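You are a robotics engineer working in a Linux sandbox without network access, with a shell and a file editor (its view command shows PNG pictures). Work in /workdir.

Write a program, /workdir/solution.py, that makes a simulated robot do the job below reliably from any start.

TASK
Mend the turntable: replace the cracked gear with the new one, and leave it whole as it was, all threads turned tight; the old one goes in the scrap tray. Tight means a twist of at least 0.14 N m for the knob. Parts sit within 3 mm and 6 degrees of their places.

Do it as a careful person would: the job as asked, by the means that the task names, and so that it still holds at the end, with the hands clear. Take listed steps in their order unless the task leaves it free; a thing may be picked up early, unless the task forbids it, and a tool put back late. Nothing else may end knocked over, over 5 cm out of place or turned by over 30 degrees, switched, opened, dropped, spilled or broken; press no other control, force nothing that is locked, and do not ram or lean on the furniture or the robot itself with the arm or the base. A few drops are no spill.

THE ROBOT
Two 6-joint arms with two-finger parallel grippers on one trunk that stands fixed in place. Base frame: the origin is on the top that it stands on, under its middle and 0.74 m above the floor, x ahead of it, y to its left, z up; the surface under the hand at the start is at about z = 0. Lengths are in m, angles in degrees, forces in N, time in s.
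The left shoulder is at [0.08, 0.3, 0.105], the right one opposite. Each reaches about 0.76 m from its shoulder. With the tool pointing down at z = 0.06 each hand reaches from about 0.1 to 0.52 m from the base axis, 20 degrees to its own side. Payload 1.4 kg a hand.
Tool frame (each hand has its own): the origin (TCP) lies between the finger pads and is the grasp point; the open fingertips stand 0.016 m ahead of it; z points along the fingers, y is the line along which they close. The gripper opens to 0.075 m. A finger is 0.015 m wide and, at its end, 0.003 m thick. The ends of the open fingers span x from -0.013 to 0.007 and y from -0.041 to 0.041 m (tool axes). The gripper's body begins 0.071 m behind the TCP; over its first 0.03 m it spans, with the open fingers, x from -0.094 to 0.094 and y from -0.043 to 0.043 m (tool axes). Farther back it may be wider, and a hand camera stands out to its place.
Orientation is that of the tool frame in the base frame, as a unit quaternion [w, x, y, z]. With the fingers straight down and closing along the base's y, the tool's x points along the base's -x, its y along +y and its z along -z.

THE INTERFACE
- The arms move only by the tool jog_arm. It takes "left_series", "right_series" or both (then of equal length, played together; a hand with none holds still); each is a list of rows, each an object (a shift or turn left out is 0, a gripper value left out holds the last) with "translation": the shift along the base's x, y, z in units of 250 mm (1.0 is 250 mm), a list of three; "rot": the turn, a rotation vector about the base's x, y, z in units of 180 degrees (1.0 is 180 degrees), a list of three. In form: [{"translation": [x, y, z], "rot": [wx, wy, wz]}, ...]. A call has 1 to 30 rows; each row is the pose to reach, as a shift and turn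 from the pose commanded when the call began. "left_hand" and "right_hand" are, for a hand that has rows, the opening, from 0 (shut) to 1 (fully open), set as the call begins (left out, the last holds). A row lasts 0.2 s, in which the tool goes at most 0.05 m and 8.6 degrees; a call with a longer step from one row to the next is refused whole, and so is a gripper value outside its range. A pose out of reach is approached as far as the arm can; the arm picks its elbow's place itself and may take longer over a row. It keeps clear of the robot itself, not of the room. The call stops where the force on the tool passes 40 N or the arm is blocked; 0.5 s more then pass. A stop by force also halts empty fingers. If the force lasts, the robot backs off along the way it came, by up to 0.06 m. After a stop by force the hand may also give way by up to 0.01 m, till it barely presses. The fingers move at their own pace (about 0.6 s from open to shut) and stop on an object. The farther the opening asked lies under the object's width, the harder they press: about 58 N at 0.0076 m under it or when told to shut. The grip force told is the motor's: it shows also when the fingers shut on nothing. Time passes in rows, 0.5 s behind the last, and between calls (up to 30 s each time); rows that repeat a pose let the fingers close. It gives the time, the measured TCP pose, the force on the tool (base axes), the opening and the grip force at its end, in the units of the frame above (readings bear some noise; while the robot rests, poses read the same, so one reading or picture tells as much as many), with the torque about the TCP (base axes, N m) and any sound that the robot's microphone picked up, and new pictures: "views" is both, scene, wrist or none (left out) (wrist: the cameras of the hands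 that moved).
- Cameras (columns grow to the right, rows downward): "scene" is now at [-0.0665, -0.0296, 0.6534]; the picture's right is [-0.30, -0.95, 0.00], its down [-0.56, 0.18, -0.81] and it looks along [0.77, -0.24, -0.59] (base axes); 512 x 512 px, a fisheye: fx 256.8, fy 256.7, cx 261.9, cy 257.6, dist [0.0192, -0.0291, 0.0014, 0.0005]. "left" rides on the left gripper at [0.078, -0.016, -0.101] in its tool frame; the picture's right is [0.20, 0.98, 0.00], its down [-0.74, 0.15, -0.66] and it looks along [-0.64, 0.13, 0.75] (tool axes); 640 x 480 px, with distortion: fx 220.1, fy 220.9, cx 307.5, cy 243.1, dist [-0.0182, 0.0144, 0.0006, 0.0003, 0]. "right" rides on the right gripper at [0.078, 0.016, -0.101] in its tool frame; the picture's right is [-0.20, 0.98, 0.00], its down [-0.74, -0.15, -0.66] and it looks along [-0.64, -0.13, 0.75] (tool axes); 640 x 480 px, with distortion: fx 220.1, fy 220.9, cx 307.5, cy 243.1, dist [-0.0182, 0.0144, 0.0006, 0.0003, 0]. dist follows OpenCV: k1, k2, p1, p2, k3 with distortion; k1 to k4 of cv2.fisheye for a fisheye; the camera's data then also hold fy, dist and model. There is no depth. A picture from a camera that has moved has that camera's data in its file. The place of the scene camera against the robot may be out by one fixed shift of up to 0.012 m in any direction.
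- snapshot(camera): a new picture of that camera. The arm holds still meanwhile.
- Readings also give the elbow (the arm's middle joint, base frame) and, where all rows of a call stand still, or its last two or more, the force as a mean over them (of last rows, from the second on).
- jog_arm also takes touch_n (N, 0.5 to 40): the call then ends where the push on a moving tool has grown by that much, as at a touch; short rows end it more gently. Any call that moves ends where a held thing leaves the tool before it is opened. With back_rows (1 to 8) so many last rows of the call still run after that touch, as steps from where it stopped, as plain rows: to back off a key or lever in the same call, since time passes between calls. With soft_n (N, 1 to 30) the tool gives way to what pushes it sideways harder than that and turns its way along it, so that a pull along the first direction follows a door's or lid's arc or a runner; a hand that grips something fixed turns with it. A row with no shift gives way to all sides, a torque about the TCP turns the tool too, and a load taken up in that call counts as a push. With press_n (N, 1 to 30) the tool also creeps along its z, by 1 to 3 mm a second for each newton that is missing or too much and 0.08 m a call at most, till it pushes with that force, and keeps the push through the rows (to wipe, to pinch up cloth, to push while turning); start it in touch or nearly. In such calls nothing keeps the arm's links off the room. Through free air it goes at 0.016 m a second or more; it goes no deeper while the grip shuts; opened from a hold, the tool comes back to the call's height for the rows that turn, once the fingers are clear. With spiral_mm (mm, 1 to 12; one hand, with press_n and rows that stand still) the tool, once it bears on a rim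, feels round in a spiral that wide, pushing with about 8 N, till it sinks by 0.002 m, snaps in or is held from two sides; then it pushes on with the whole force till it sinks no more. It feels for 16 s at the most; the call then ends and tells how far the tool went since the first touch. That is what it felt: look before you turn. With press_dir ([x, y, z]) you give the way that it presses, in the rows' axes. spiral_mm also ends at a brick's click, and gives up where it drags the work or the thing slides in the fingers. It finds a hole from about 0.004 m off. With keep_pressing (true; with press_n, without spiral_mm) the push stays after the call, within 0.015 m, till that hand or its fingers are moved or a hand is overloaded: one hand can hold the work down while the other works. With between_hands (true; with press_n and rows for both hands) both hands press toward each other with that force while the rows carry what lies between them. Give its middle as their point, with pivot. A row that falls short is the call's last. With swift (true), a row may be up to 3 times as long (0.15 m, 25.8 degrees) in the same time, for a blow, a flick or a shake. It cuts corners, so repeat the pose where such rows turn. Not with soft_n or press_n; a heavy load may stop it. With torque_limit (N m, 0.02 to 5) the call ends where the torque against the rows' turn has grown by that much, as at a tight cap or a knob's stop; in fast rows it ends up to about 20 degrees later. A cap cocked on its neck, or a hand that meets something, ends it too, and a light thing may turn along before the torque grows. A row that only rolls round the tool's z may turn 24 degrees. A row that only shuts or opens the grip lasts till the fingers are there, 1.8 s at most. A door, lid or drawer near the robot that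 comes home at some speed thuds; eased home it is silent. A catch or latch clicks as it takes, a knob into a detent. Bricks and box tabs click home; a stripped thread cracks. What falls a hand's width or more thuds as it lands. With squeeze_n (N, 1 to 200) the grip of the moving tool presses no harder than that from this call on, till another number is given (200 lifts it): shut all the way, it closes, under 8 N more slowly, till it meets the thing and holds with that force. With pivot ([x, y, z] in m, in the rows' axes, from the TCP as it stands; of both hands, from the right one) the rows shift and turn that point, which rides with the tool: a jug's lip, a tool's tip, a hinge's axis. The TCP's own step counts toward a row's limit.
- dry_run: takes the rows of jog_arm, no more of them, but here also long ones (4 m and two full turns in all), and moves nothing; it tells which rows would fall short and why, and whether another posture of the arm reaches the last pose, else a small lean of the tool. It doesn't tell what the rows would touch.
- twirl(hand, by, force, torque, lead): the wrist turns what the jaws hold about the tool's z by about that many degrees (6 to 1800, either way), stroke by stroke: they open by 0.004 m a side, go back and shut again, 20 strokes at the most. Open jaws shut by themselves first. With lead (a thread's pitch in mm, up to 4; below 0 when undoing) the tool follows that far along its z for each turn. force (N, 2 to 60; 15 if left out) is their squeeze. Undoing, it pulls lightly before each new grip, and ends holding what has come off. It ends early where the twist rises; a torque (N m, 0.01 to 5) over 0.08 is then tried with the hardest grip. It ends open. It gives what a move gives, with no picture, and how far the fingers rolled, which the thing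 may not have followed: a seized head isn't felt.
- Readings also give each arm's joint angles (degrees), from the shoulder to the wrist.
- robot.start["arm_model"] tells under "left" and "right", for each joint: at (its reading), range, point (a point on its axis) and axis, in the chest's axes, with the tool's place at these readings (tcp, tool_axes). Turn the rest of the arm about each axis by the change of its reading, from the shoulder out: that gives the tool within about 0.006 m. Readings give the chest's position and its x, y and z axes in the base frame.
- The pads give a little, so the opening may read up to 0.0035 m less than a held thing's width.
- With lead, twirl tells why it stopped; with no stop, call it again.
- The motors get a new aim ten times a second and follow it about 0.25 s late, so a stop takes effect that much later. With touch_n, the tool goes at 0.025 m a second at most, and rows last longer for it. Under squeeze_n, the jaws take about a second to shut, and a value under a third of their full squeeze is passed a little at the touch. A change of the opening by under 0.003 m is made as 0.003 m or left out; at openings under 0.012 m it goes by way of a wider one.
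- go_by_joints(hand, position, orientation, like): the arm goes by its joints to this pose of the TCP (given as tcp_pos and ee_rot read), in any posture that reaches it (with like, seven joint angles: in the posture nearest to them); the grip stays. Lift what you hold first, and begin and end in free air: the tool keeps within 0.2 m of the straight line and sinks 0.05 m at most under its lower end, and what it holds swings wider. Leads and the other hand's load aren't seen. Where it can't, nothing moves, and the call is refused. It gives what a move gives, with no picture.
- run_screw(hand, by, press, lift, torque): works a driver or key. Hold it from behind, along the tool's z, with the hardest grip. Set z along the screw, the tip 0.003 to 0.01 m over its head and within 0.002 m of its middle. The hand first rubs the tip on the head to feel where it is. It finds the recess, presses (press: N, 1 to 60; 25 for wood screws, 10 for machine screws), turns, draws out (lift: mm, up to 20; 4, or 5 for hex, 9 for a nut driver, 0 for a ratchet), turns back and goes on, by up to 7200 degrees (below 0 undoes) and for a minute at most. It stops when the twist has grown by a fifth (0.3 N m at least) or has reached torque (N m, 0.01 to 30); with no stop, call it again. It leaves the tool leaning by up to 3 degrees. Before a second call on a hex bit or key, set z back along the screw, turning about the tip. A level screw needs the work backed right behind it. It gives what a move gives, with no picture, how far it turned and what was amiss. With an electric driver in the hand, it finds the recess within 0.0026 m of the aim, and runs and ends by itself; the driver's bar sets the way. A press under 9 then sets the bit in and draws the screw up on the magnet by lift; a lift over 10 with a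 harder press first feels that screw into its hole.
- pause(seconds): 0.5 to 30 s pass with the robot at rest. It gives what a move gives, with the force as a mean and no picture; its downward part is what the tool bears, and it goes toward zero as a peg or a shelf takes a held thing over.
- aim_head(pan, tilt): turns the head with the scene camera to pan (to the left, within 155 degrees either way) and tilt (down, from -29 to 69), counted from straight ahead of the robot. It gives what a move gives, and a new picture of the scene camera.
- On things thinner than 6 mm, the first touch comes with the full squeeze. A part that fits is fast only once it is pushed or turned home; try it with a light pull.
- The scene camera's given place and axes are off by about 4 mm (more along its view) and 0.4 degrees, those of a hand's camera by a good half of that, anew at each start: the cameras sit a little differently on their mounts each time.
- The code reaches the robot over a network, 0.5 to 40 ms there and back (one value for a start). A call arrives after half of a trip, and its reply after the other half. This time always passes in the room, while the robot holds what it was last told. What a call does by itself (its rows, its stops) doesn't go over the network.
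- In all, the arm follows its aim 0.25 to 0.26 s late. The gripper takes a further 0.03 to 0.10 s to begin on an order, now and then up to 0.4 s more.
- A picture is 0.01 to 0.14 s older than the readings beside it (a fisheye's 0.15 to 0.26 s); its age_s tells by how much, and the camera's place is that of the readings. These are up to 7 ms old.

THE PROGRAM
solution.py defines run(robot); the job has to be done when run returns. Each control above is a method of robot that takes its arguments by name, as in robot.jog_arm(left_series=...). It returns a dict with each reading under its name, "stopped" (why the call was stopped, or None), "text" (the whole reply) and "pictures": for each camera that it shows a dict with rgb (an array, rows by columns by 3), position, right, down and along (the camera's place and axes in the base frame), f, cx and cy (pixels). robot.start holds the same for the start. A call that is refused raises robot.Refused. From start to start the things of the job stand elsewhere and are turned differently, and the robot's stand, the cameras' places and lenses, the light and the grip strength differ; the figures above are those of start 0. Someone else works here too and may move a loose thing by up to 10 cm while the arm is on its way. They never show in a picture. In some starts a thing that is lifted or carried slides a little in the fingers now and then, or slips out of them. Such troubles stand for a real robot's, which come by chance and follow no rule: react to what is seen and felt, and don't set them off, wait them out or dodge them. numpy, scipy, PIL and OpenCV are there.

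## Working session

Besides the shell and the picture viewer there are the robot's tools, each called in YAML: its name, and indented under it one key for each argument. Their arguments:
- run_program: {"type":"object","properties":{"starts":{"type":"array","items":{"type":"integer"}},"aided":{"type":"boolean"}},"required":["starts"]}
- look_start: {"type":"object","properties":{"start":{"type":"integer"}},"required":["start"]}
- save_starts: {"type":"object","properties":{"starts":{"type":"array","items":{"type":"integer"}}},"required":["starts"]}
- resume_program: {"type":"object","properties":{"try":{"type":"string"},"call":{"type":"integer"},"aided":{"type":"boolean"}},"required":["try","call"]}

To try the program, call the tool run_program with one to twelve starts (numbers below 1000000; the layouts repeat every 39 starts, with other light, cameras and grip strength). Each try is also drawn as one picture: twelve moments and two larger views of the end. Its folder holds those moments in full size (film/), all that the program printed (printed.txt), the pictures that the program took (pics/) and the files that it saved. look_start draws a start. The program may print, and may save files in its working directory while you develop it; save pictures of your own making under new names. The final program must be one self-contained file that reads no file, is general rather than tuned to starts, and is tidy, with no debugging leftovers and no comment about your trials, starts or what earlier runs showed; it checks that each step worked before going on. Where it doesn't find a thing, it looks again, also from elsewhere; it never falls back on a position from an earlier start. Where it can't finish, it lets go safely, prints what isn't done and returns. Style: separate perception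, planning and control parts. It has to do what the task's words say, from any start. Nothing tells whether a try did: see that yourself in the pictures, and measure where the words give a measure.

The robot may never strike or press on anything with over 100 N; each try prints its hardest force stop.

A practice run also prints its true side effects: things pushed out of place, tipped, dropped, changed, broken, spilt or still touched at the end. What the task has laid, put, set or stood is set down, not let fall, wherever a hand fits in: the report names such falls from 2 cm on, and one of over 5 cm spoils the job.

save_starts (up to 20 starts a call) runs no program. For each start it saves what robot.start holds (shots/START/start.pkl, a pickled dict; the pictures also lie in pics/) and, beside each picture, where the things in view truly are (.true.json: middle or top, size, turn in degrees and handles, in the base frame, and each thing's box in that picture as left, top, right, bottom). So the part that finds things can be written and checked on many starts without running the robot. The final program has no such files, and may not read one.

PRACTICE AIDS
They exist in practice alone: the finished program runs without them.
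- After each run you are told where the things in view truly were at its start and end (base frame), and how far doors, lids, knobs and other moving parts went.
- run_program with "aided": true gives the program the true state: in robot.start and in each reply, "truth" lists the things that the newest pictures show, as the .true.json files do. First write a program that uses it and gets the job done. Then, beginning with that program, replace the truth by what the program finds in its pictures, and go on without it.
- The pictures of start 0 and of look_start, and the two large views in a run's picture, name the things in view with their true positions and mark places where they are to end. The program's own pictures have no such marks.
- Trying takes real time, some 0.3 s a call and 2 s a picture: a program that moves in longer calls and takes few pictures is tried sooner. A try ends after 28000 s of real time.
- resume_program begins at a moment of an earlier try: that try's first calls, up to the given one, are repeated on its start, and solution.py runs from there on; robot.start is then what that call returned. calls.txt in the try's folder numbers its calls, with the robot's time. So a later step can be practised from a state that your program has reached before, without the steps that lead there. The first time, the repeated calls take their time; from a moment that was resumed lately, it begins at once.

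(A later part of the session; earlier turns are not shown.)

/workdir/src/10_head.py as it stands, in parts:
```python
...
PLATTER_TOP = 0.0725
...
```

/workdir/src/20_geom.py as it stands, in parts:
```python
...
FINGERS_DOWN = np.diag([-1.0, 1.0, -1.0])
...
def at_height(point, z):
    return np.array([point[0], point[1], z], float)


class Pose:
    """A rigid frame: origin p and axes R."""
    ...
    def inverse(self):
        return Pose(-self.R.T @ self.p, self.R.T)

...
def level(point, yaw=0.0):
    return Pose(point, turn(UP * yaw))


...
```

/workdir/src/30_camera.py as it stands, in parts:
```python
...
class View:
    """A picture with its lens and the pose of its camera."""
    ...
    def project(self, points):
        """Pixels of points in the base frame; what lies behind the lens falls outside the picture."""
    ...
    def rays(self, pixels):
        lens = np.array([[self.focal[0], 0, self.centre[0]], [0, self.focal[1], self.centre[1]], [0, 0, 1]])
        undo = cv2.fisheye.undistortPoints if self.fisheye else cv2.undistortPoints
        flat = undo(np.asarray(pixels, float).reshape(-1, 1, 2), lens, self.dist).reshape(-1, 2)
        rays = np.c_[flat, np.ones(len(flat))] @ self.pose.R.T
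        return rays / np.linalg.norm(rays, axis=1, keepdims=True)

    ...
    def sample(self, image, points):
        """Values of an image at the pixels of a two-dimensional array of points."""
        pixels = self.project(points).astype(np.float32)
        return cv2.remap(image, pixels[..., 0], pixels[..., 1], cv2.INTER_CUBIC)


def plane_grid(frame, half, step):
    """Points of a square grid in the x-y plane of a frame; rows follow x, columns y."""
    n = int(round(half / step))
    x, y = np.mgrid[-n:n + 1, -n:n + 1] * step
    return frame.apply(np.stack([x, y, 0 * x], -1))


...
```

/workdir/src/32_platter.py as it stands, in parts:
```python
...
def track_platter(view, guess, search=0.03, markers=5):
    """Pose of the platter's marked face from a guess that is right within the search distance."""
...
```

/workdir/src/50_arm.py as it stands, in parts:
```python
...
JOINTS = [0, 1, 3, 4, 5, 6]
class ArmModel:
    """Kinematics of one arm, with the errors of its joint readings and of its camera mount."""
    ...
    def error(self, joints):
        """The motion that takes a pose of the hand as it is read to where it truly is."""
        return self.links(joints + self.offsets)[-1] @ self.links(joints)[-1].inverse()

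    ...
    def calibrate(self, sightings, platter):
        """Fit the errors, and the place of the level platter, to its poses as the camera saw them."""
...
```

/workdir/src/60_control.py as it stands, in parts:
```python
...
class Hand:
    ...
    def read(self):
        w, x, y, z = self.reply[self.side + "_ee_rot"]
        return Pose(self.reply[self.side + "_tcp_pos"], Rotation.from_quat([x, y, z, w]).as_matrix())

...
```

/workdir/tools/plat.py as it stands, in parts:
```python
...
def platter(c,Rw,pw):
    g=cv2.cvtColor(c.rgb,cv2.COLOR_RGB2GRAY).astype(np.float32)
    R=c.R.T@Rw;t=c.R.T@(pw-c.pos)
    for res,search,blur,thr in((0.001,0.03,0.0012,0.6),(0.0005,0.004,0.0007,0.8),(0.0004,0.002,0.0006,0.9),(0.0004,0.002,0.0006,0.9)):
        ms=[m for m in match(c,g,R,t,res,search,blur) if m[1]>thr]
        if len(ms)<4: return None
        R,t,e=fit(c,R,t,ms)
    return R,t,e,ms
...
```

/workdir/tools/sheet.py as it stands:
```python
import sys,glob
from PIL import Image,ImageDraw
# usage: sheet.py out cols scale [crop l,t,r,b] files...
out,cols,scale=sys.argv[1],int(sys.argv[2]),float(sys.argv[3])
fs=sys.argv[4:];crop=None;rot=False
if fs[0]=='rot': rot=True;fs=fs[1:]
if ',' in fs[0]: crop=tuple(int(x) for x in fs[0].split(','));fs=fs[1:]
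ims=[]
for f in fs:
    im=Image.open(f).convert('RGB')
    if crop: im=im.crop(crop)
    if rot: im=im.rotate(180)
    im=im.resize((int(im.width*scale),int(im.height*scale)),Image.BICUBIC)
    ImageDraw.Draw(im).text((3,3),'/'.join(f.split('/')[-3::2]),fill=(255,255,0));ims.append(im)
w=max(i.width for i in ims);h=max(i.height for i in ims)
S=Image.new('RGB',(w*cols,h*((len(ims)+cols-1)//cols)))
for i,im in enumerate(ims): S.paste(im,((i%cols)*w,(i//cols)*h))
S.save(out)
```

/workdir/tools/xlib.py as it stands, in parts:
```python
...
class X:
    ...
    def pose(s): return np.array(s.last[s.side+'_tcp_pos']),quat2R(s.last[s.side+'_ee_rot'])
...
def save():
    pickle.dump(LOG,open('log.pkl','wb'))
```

View /workdir/view/a.png

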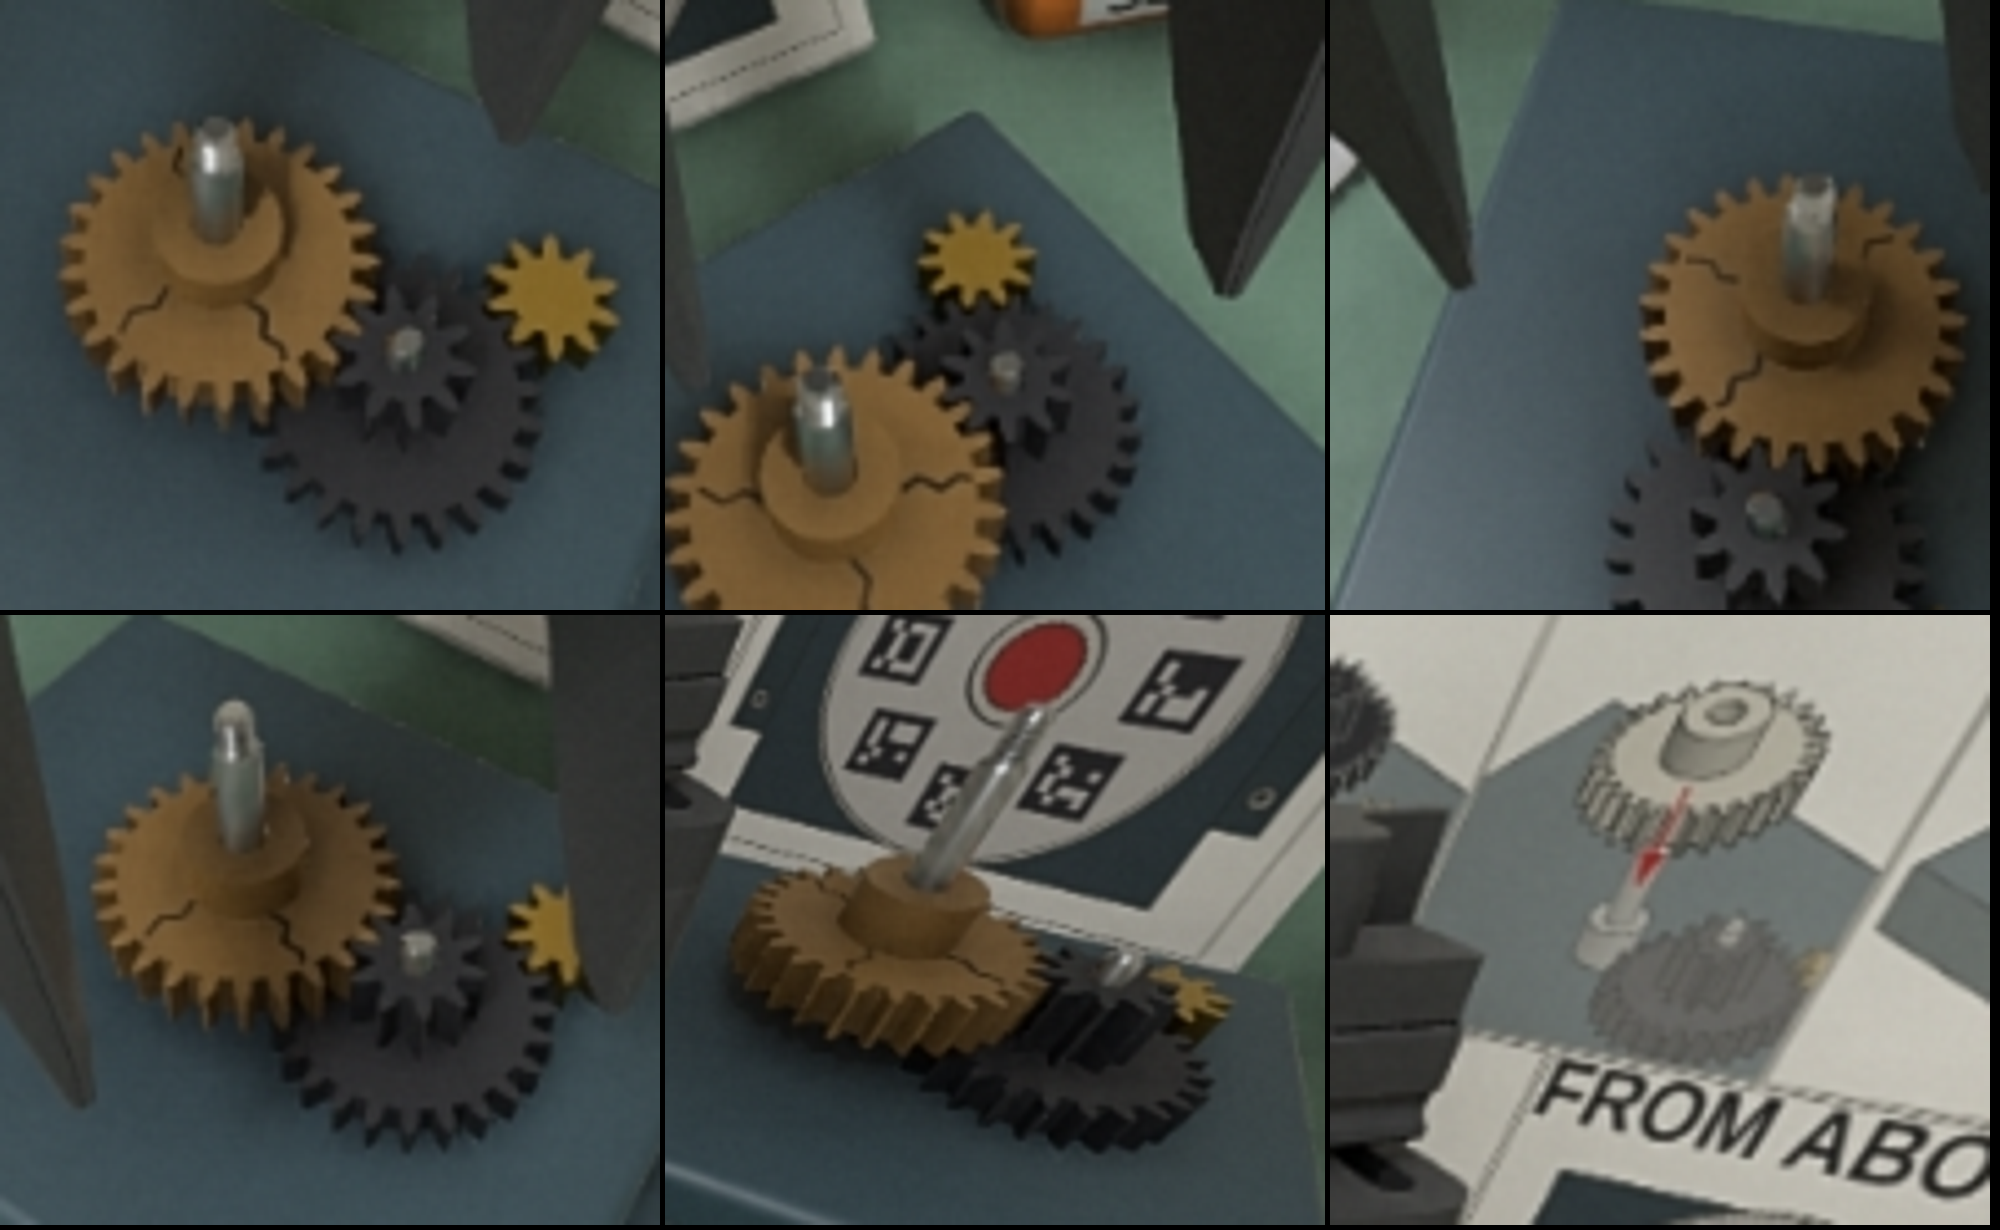

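```bash
cd /workdir; cat > tools/off.py <<'E'
import glob,pickle,sys,os,json
_src=''.join(open(f).read() for f in sorted(glob.glob('/workdir/src/*.py')))
exec(compile(_src,'src','exec'))
from PIL import Image
np.set_printoptions(precision=4,suppress=True,linewidth=200)
def fmt(T): return '[%.1f %.1f %.1f | %.1f %.1f %.1f]'%(*(T.p*1e3),*Rotation.from_matrix(T.R@(FINGERS_DOWN if T.R[2,2]<0 else np.eye(3))).as_euler('ZYX',degrees=True))
def load(run): return pickle.load(open(f'/workdir/runs/{run}/log.pkl','rb'))
def shot(s): return pickle.load(open(f'/workdir/shots/{s}/start.pkl','rb'))
def truth(s):
    th={}
    for c in ('scene','left','right'):
        for t in json.load(open(f'/workdir/shots/{s}/pics/000_{c}.true.json'))['things']:
            if 'centre' in t and (t['name']!='leaflet' or 'leaflet' not in th or abs(t['centre'][1]-th['marker platter']['centre'][1])<abs(th['leaflet']['centre'][1]-th['marker platter']['centre'][1])): th[t['name']]=t
    return th
STARTS=[s for s in range(39) if s not in(7,8)]
def show(rows,name='a'):
    W=max(sum(i.shape[1] for i in r) for r in rows)
    out=[]
    for r in rows:
        H=max(i.shape[0] for i in r); r=[np.pad(i if i.ndim==3 else np.dstack([i]*3),((0,H-i.shape[0]),(0,0),(0,0))) for i in r]
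        x=np.hstack(r); out.append(np.pad(x,((0,0),(0,W-x.shape[1]),(0,0))))
    Image.fromarray(np.clip(np.vstack(out),0,255).astype(np.uint8)).save(f'/workdir/view/{name}.png')
def top(v,frame,half,step): return v.sample(v.rgb,plane_grid(frame,half,step))[::-1,::-1].copy()
E
cat > /tmp/a.py <<'E'
exec(open('/workdir/tools/off.py').read())
L=load('010_start0'); m=ArmModel(L[0][2],'right'); platter=level([0.277,-0.1,PLATTER_TOP],0); S=[]
def view(i):
    j=i
    while 'right_joint angles' not in L[j][2]: j-=1
    q=np.array(L[j][2]['right_joint angles'])[JOINTS]; v=View(L[i][2]['pictures']['right']); v.pose=m.error(q)@v.told@m.mount_error; return v,q
for i in (3,5,7,9,11):
    v,q=view(i); p=track_platter(v,platter); S.append((q,v.told,v.pose.inverse()@p)); platter=m.calibrate(S,platter)
snaps=[i for i,l in enumerate(L) if l[0]=='snapshot']
def grid(im,half,step):
    n=im.shape[0]//2
    for k in range(-10,11):
        x=int(round(n+k*0.01/step))
        if 0<=x<im.shape[0]: im[x,::4]=(255,255,0) if k else (255,0,0); im[::4,x]=(255,255,0) if k else (255,0,0)
    return im
if __name__=='__main__':
  show([[grid(top(view(i)[0],Pose(at_height(platter.p,z),platter.R),0.1,0.0003),0.1,0.0003) for i,z in ((snaps[-5],0.036),(snaps[-3],0.036),(snaps[-2],0.002))],
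      [grid(top(View(shot(s)['pictures']['scene']),Pose([0.25,y,0]),0.4,0.0012),4,0.00012) for s,y in((3,-0.2),(31,-0.2),(32,0.3))]])
E
python3 /tmp/a.py
```

```text
(no output)
```

View /workdir/view/a.png

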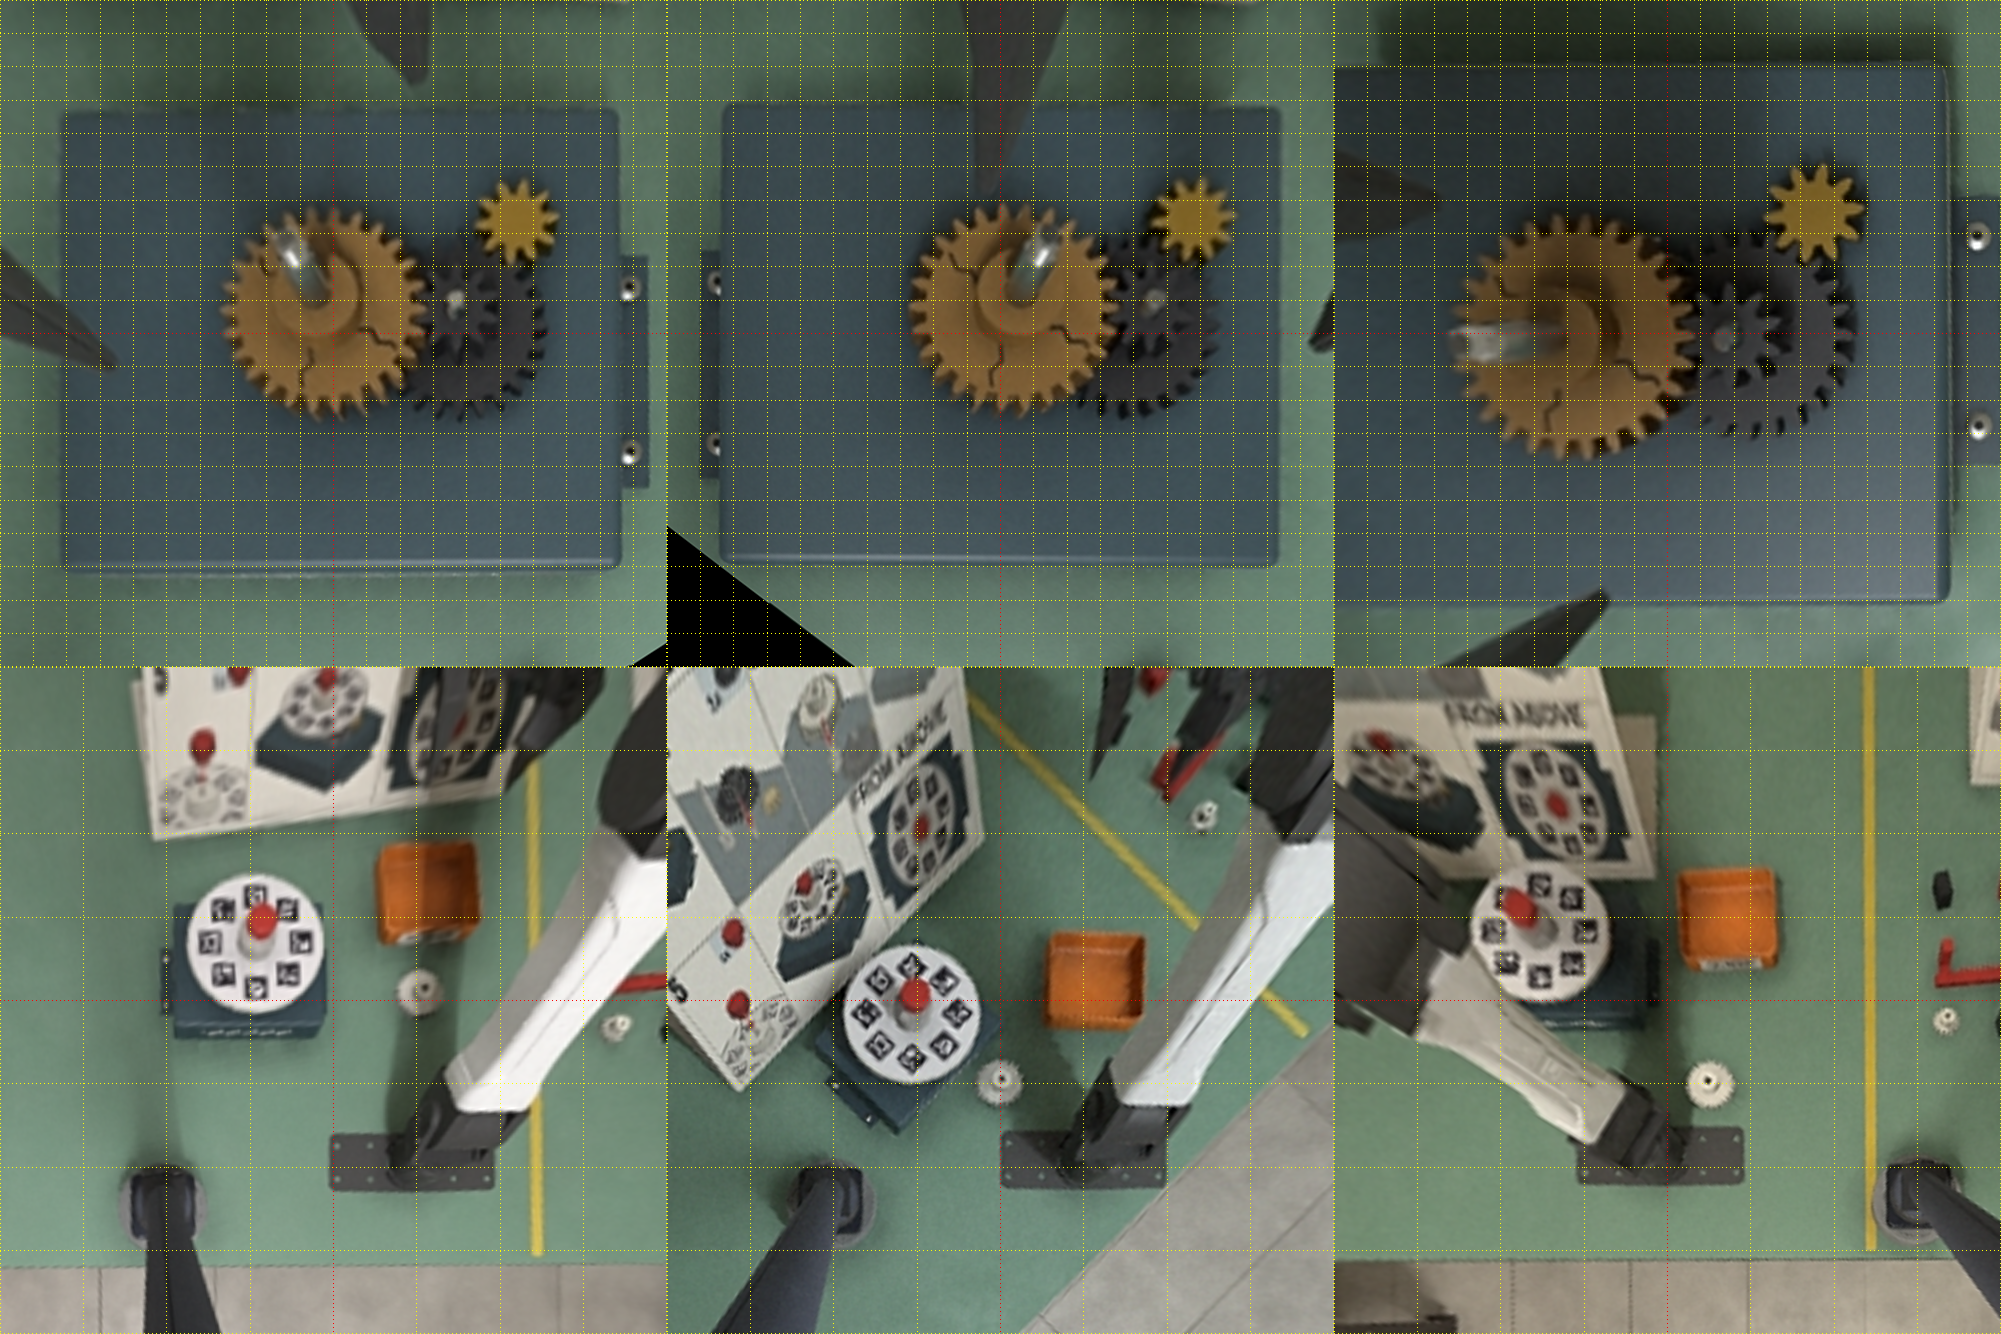

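```bash
cd /workdir; cat > /tmp/b.py <<'E'
exec(open('/tmp/a.py').read().replace("__name__=='__main__'","0"))
ims=[]
for i in (11,15):
    v,q=view(i); im=cv2.resize((255*(v.rgb/255.)**0.6).astype(np.uint8)[::-1,::-1][0:300,130:530].copy(),None,fx=2.5,fy=2.5,interpolation=cv2.INTER_CUBIC)
    # overlay tool-frame boxes
    v.pose=m.mount
    def line(a,b,c):
        u=v.project(np.linspace(a,b,20)); u=(np.array([639,479])-u-[130,0]+0.5)*2.5
        cv2.polylines(im,[u.astype(np.int32)],False,c,1)
    w=0.0375 if i==11 else 0
    for s in(-1,1):
        line([-0.013,s*w,0.016],[0.007,s*w,0.016],(255,0,0))
        line([-0.094,s*0.043,-0.071],[0.0,s*0.043,-0.071],(0,255,0))
    for x in(0,-0.044,-0.094): line([x,-0.043,-0.071],[x,0.043,-0.071],(0,255,0))
    ims.append(im)
show([ims]); print(fmt(m.mount))
E
python3 /tmp/b.py
```

```text
[78.9 20.9 -100.3 | 101.7 0.1 -41.0]
```

View /workdir/view/a.png

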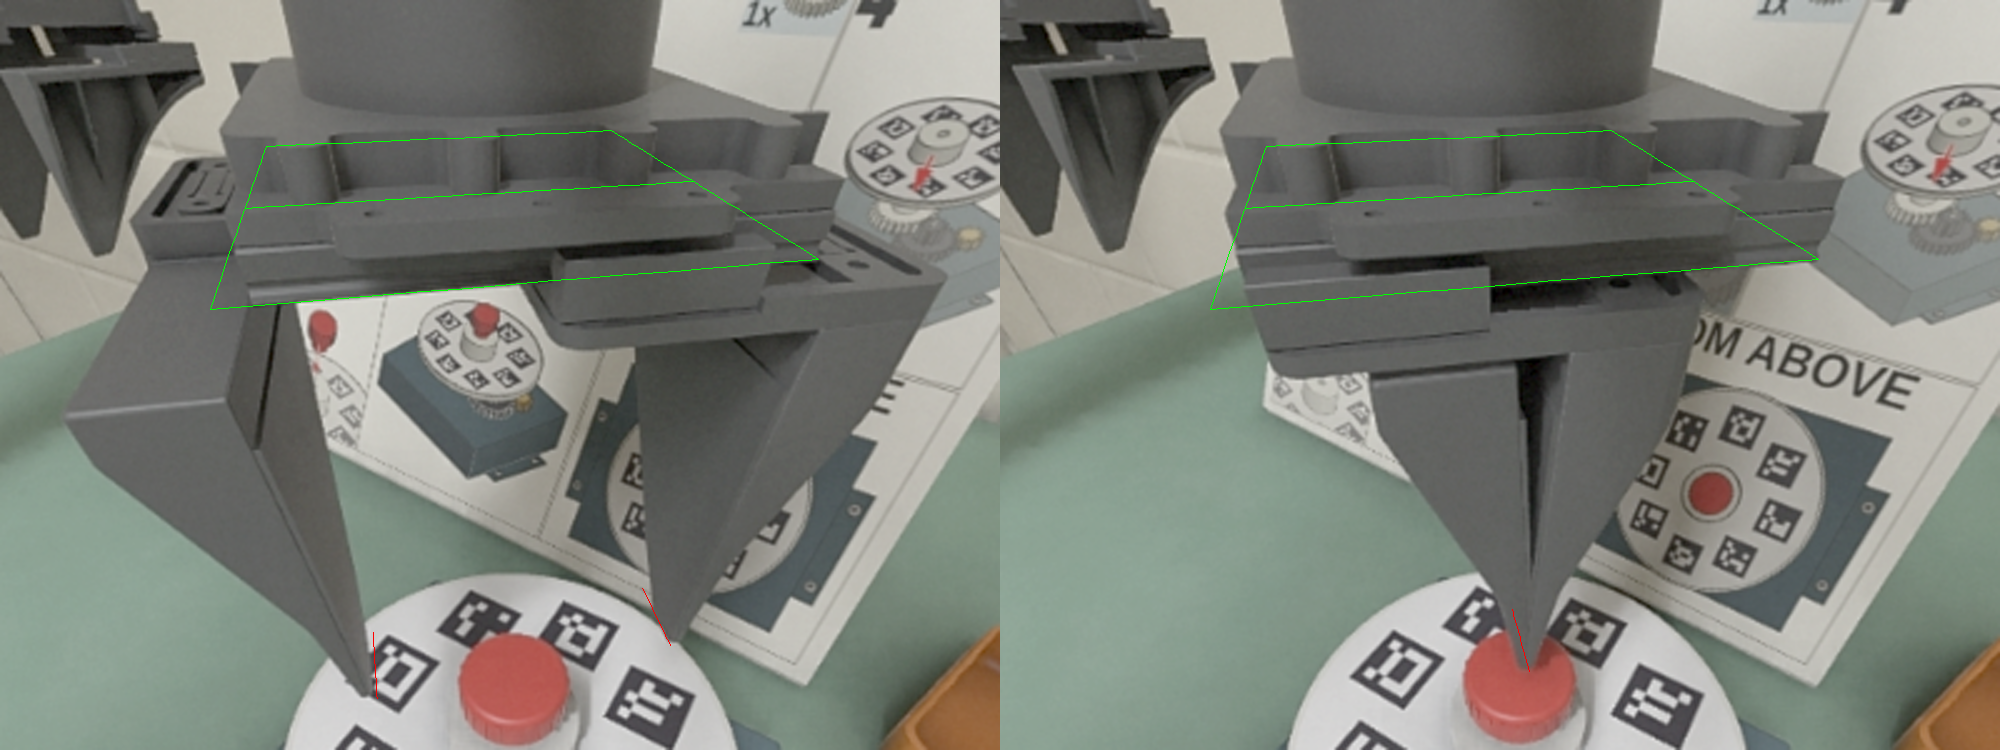

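```bash
cd /workdir; cat > /tmp/b.py <<'E'
exec(open('/tmp/a.py').read().replace("__name__=='__main__'","0"))
v,q=view(11); v.pose=m.mount
def ray(u): return v.rays([np.array([639,479])-(np.array(u)/2.5-0.5+[130,0])])[0]
for name,y,pts in(('R',-0.0375,[(640,348),(645,480),(650,585),(668,640),(812,332),(770,405),(680,635)]),('L',0.0375,[(295,305),(330,480),(372,690),(228,400),(255,447)])):
    for u in pts:
        d=ray(u); print(name,u,(v.pose.p+d*(y-v.pose.p[1])/d[1])*1e3)
for a,b,s in(((68,415),(265,408),1),((945,277),(700,290),-1),((812,332),(567,355),-1)):
    d1,d2=ray(a),ray(b); t=np.linalg.lstsq(np.c_[d1,-d2],[0,s*0.0375,0],rcond=None)[0]; print(a,(v.pose.p+d1*t[0])*1e3)
E
python3 /tmp/b.py
```

```text
R (640, 348) [-42.642 -37.5   -38.559]
R (645, 480) [-25.7088 -37.5    -11.9931]
R (650, 585) [ -9.9635 -37.5     11.2547]
R (668, 640) [  5.1917 -37.5     16.0178]
R (812, 332) [ 11.0627 -37.5    -65.6488]
R (770, 405) [  8.476  -37.5    -52.8509]
R (680, 635) [  8.7949 -37.5      9.061 ]
L (295, 305) [-33.5204  37.5    -58.1539]
L (330, 480) [-16.3885  37.5    -30.9178]
L (372, 690) [ 9.1835 37.5     8.6732]
L (228, 400) [ 25.1949  37.5    -72.01  ]
L (255, 447) [ 22.7118  37.5    -64.961 ]
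(68, 415) [-34.743   86.4405 -40.8402]
(945, 277) [  8.7681 -57.512  -70.4587]
(812, 332) [  8.1887 -39.9721 -64.1826]
```

```bash
cd /workdir; cat > /tmp/c.py <<'E'
exec(open('/workdir/tools/off.py').read())
np.set_printoptions(precision=2)
def lc(c): c=np.asarray(c,float)+2; return np.stack([np.log(c[...,0]/c[...,1]),np.log(c[...,2]/c[...,1]),np.log(c[...,1])],-1)
rows=[]
for s in STARTS:
    d=shot(s);T=truth(s);v=View(d['pictures']['scene'])
    g=plane_grid(Pose([0.2,0,0]),0.45,0.01)[30:66]; c=lc(v.sample(v.rgb,g)).reshape(-1,3); t=np.median(c,0)
    for _ in range(5): k=np.hypot(*(c[:,:2]-t[:2]).T)<0.1; t=np.median(c[k],0)
    def at(n,z,r,f):
        if n not in T: return np.full(3,np.nan)
        x=lc(v.sample(v.rgb,plane_grid(Pose(at_height(T[n]['centre'],z)),r,0.002))).reshape(-1,3)-t
        return np.median(x[np.argsort(f(x))[-len(x)//4:]],0)
    w=[]
    for side in('left','right'):
        c2=lc(d['pictures'][side]['rgb'][:150]).reshape(-1,3); k2=np.hypot(*(c2[:,:2]-t[:2]).T)<0.25; w.append(np.median(c2[k2],0)-t)
    rows.append(np.r_[t,k.mean(),at('knob',0.109,0.016,lambda x:x[:,0]),at('scrap tray',0.01,0.03,lambda x:x[:,0]),at('new gear',0.01,0.024,lambda x:x[:,2]),at('marker platter',0.072,0.05,lambda x:x[:,2]),w[0],w[1]])
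R=np.array(rows)
for n,a,b in(('table',0,4),('knob',4,7),('tray',7,10),('gear',10,13),('platter',13,16),('left-scene',16,19),('right-scene',19,22)):
    print(n,*[np.nanpercentile(R[:,a:b],p,axis=0) for p in(0,10,50,90,100)])
L=load('010_start0')
for i in [i for i,l in enumerate(L) if l[0]=='snapshot'][::6]:
    c=lc(L[i][2]['pictures']['right']['rgb']).reshape(-1,3); k=c[:,0]<-0.15; k&=c[:,1]<0; print(np.percentile(c[k],10,axis=0),np.median(c[k],0),np.percentile(c[k],90,axis=0))
E
python3 /tmp/c.py; python3 tools/sheet.py view/a.png 4 0.75 rot shots/{1,3,5,6,9,10,11,14,16,19,20,25}/pics/000_right.png
```

```text
table [-0.34 -0.24  4.57  0.41] [-0.28 -0.19  4.66  0.56] [-0.23 -0.14  4.78  0.63] [-0.19 -0.08  4.9   0.66] [-0.01 -0.04  5.09  0.69]
knob [ 1.1  -0.08 -1.08] [ 1.27 -0.   -0.99] [ 1.3   0.03 -0.81] [ 1.34  0.04 -0.76] [ 1.35  0.05 -0.73]
tray [ 0.62 -0.83 -1.13] [ 0.83 -0.77 -0.84] [ 0.86 -0.71 -0.49] [ 0.91 -0.68 -0.18] [ 0.93 -0.62 -0.15]
gear [-0.   -0.01  0.  ] [0.23 0.09 0.34] [0.23 0.1  0.52] [0.24 0.11 0.58] [0.25 0.12 0.61]
platter [-0.    0.04  0.22] [0.23 0.14 0.39] [0.23 0.15 0.47] [0.24 0.16 0.53] [0.25 0.16 0.54]
left-scene [-0.06 -0.12 -0.63] [-0.03 -0.04 -0.16] [ 0.01 -0.01  0.06] [0.06 0.03 0.24] [0.08 0.06 0.28]
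right-scene [-0.21 -0.05 -0.3 ] [-0.05 -0.03 -0.17] [ 0.02 -0.01 -0.02] [0.06 0.03 0.24] [0.1  0.06 0.44]
[-0.24 -0.2   4.34] [-0.23 -0.15  4.75] [-0.2  -0.13  4.9 ]
[-0.24 -0.21  4.37] [-0.22 -0.15  4.79] [-0.2  -0.13  4.95]
[-0.23 -0.25  3.99] [-0.2  -0.14  4.86] [-0.17 -0.1   5.13]
[-0.23 -0.25  3.93] [-0.2  -0.14  4.82] [-0.17 -0.1   5.09]
[-0.24 -0.21  4.36] [-0.22 -0.15  4.81] [-0.2  -0.12  4.98]
[-0.24 -0.21  4.42] [-0.22 -0.15  4.84] [-0.2  -0.12  5.  ]
[-0.25 -0.17  4.53] [-0.23 -0.14  4.97] [-0.2  -0.12  5.04]
[-0.24 -0.23  4.33] [-0.22 -0.15  4.8 ] [-0.19 -0.12  5.  ]
```

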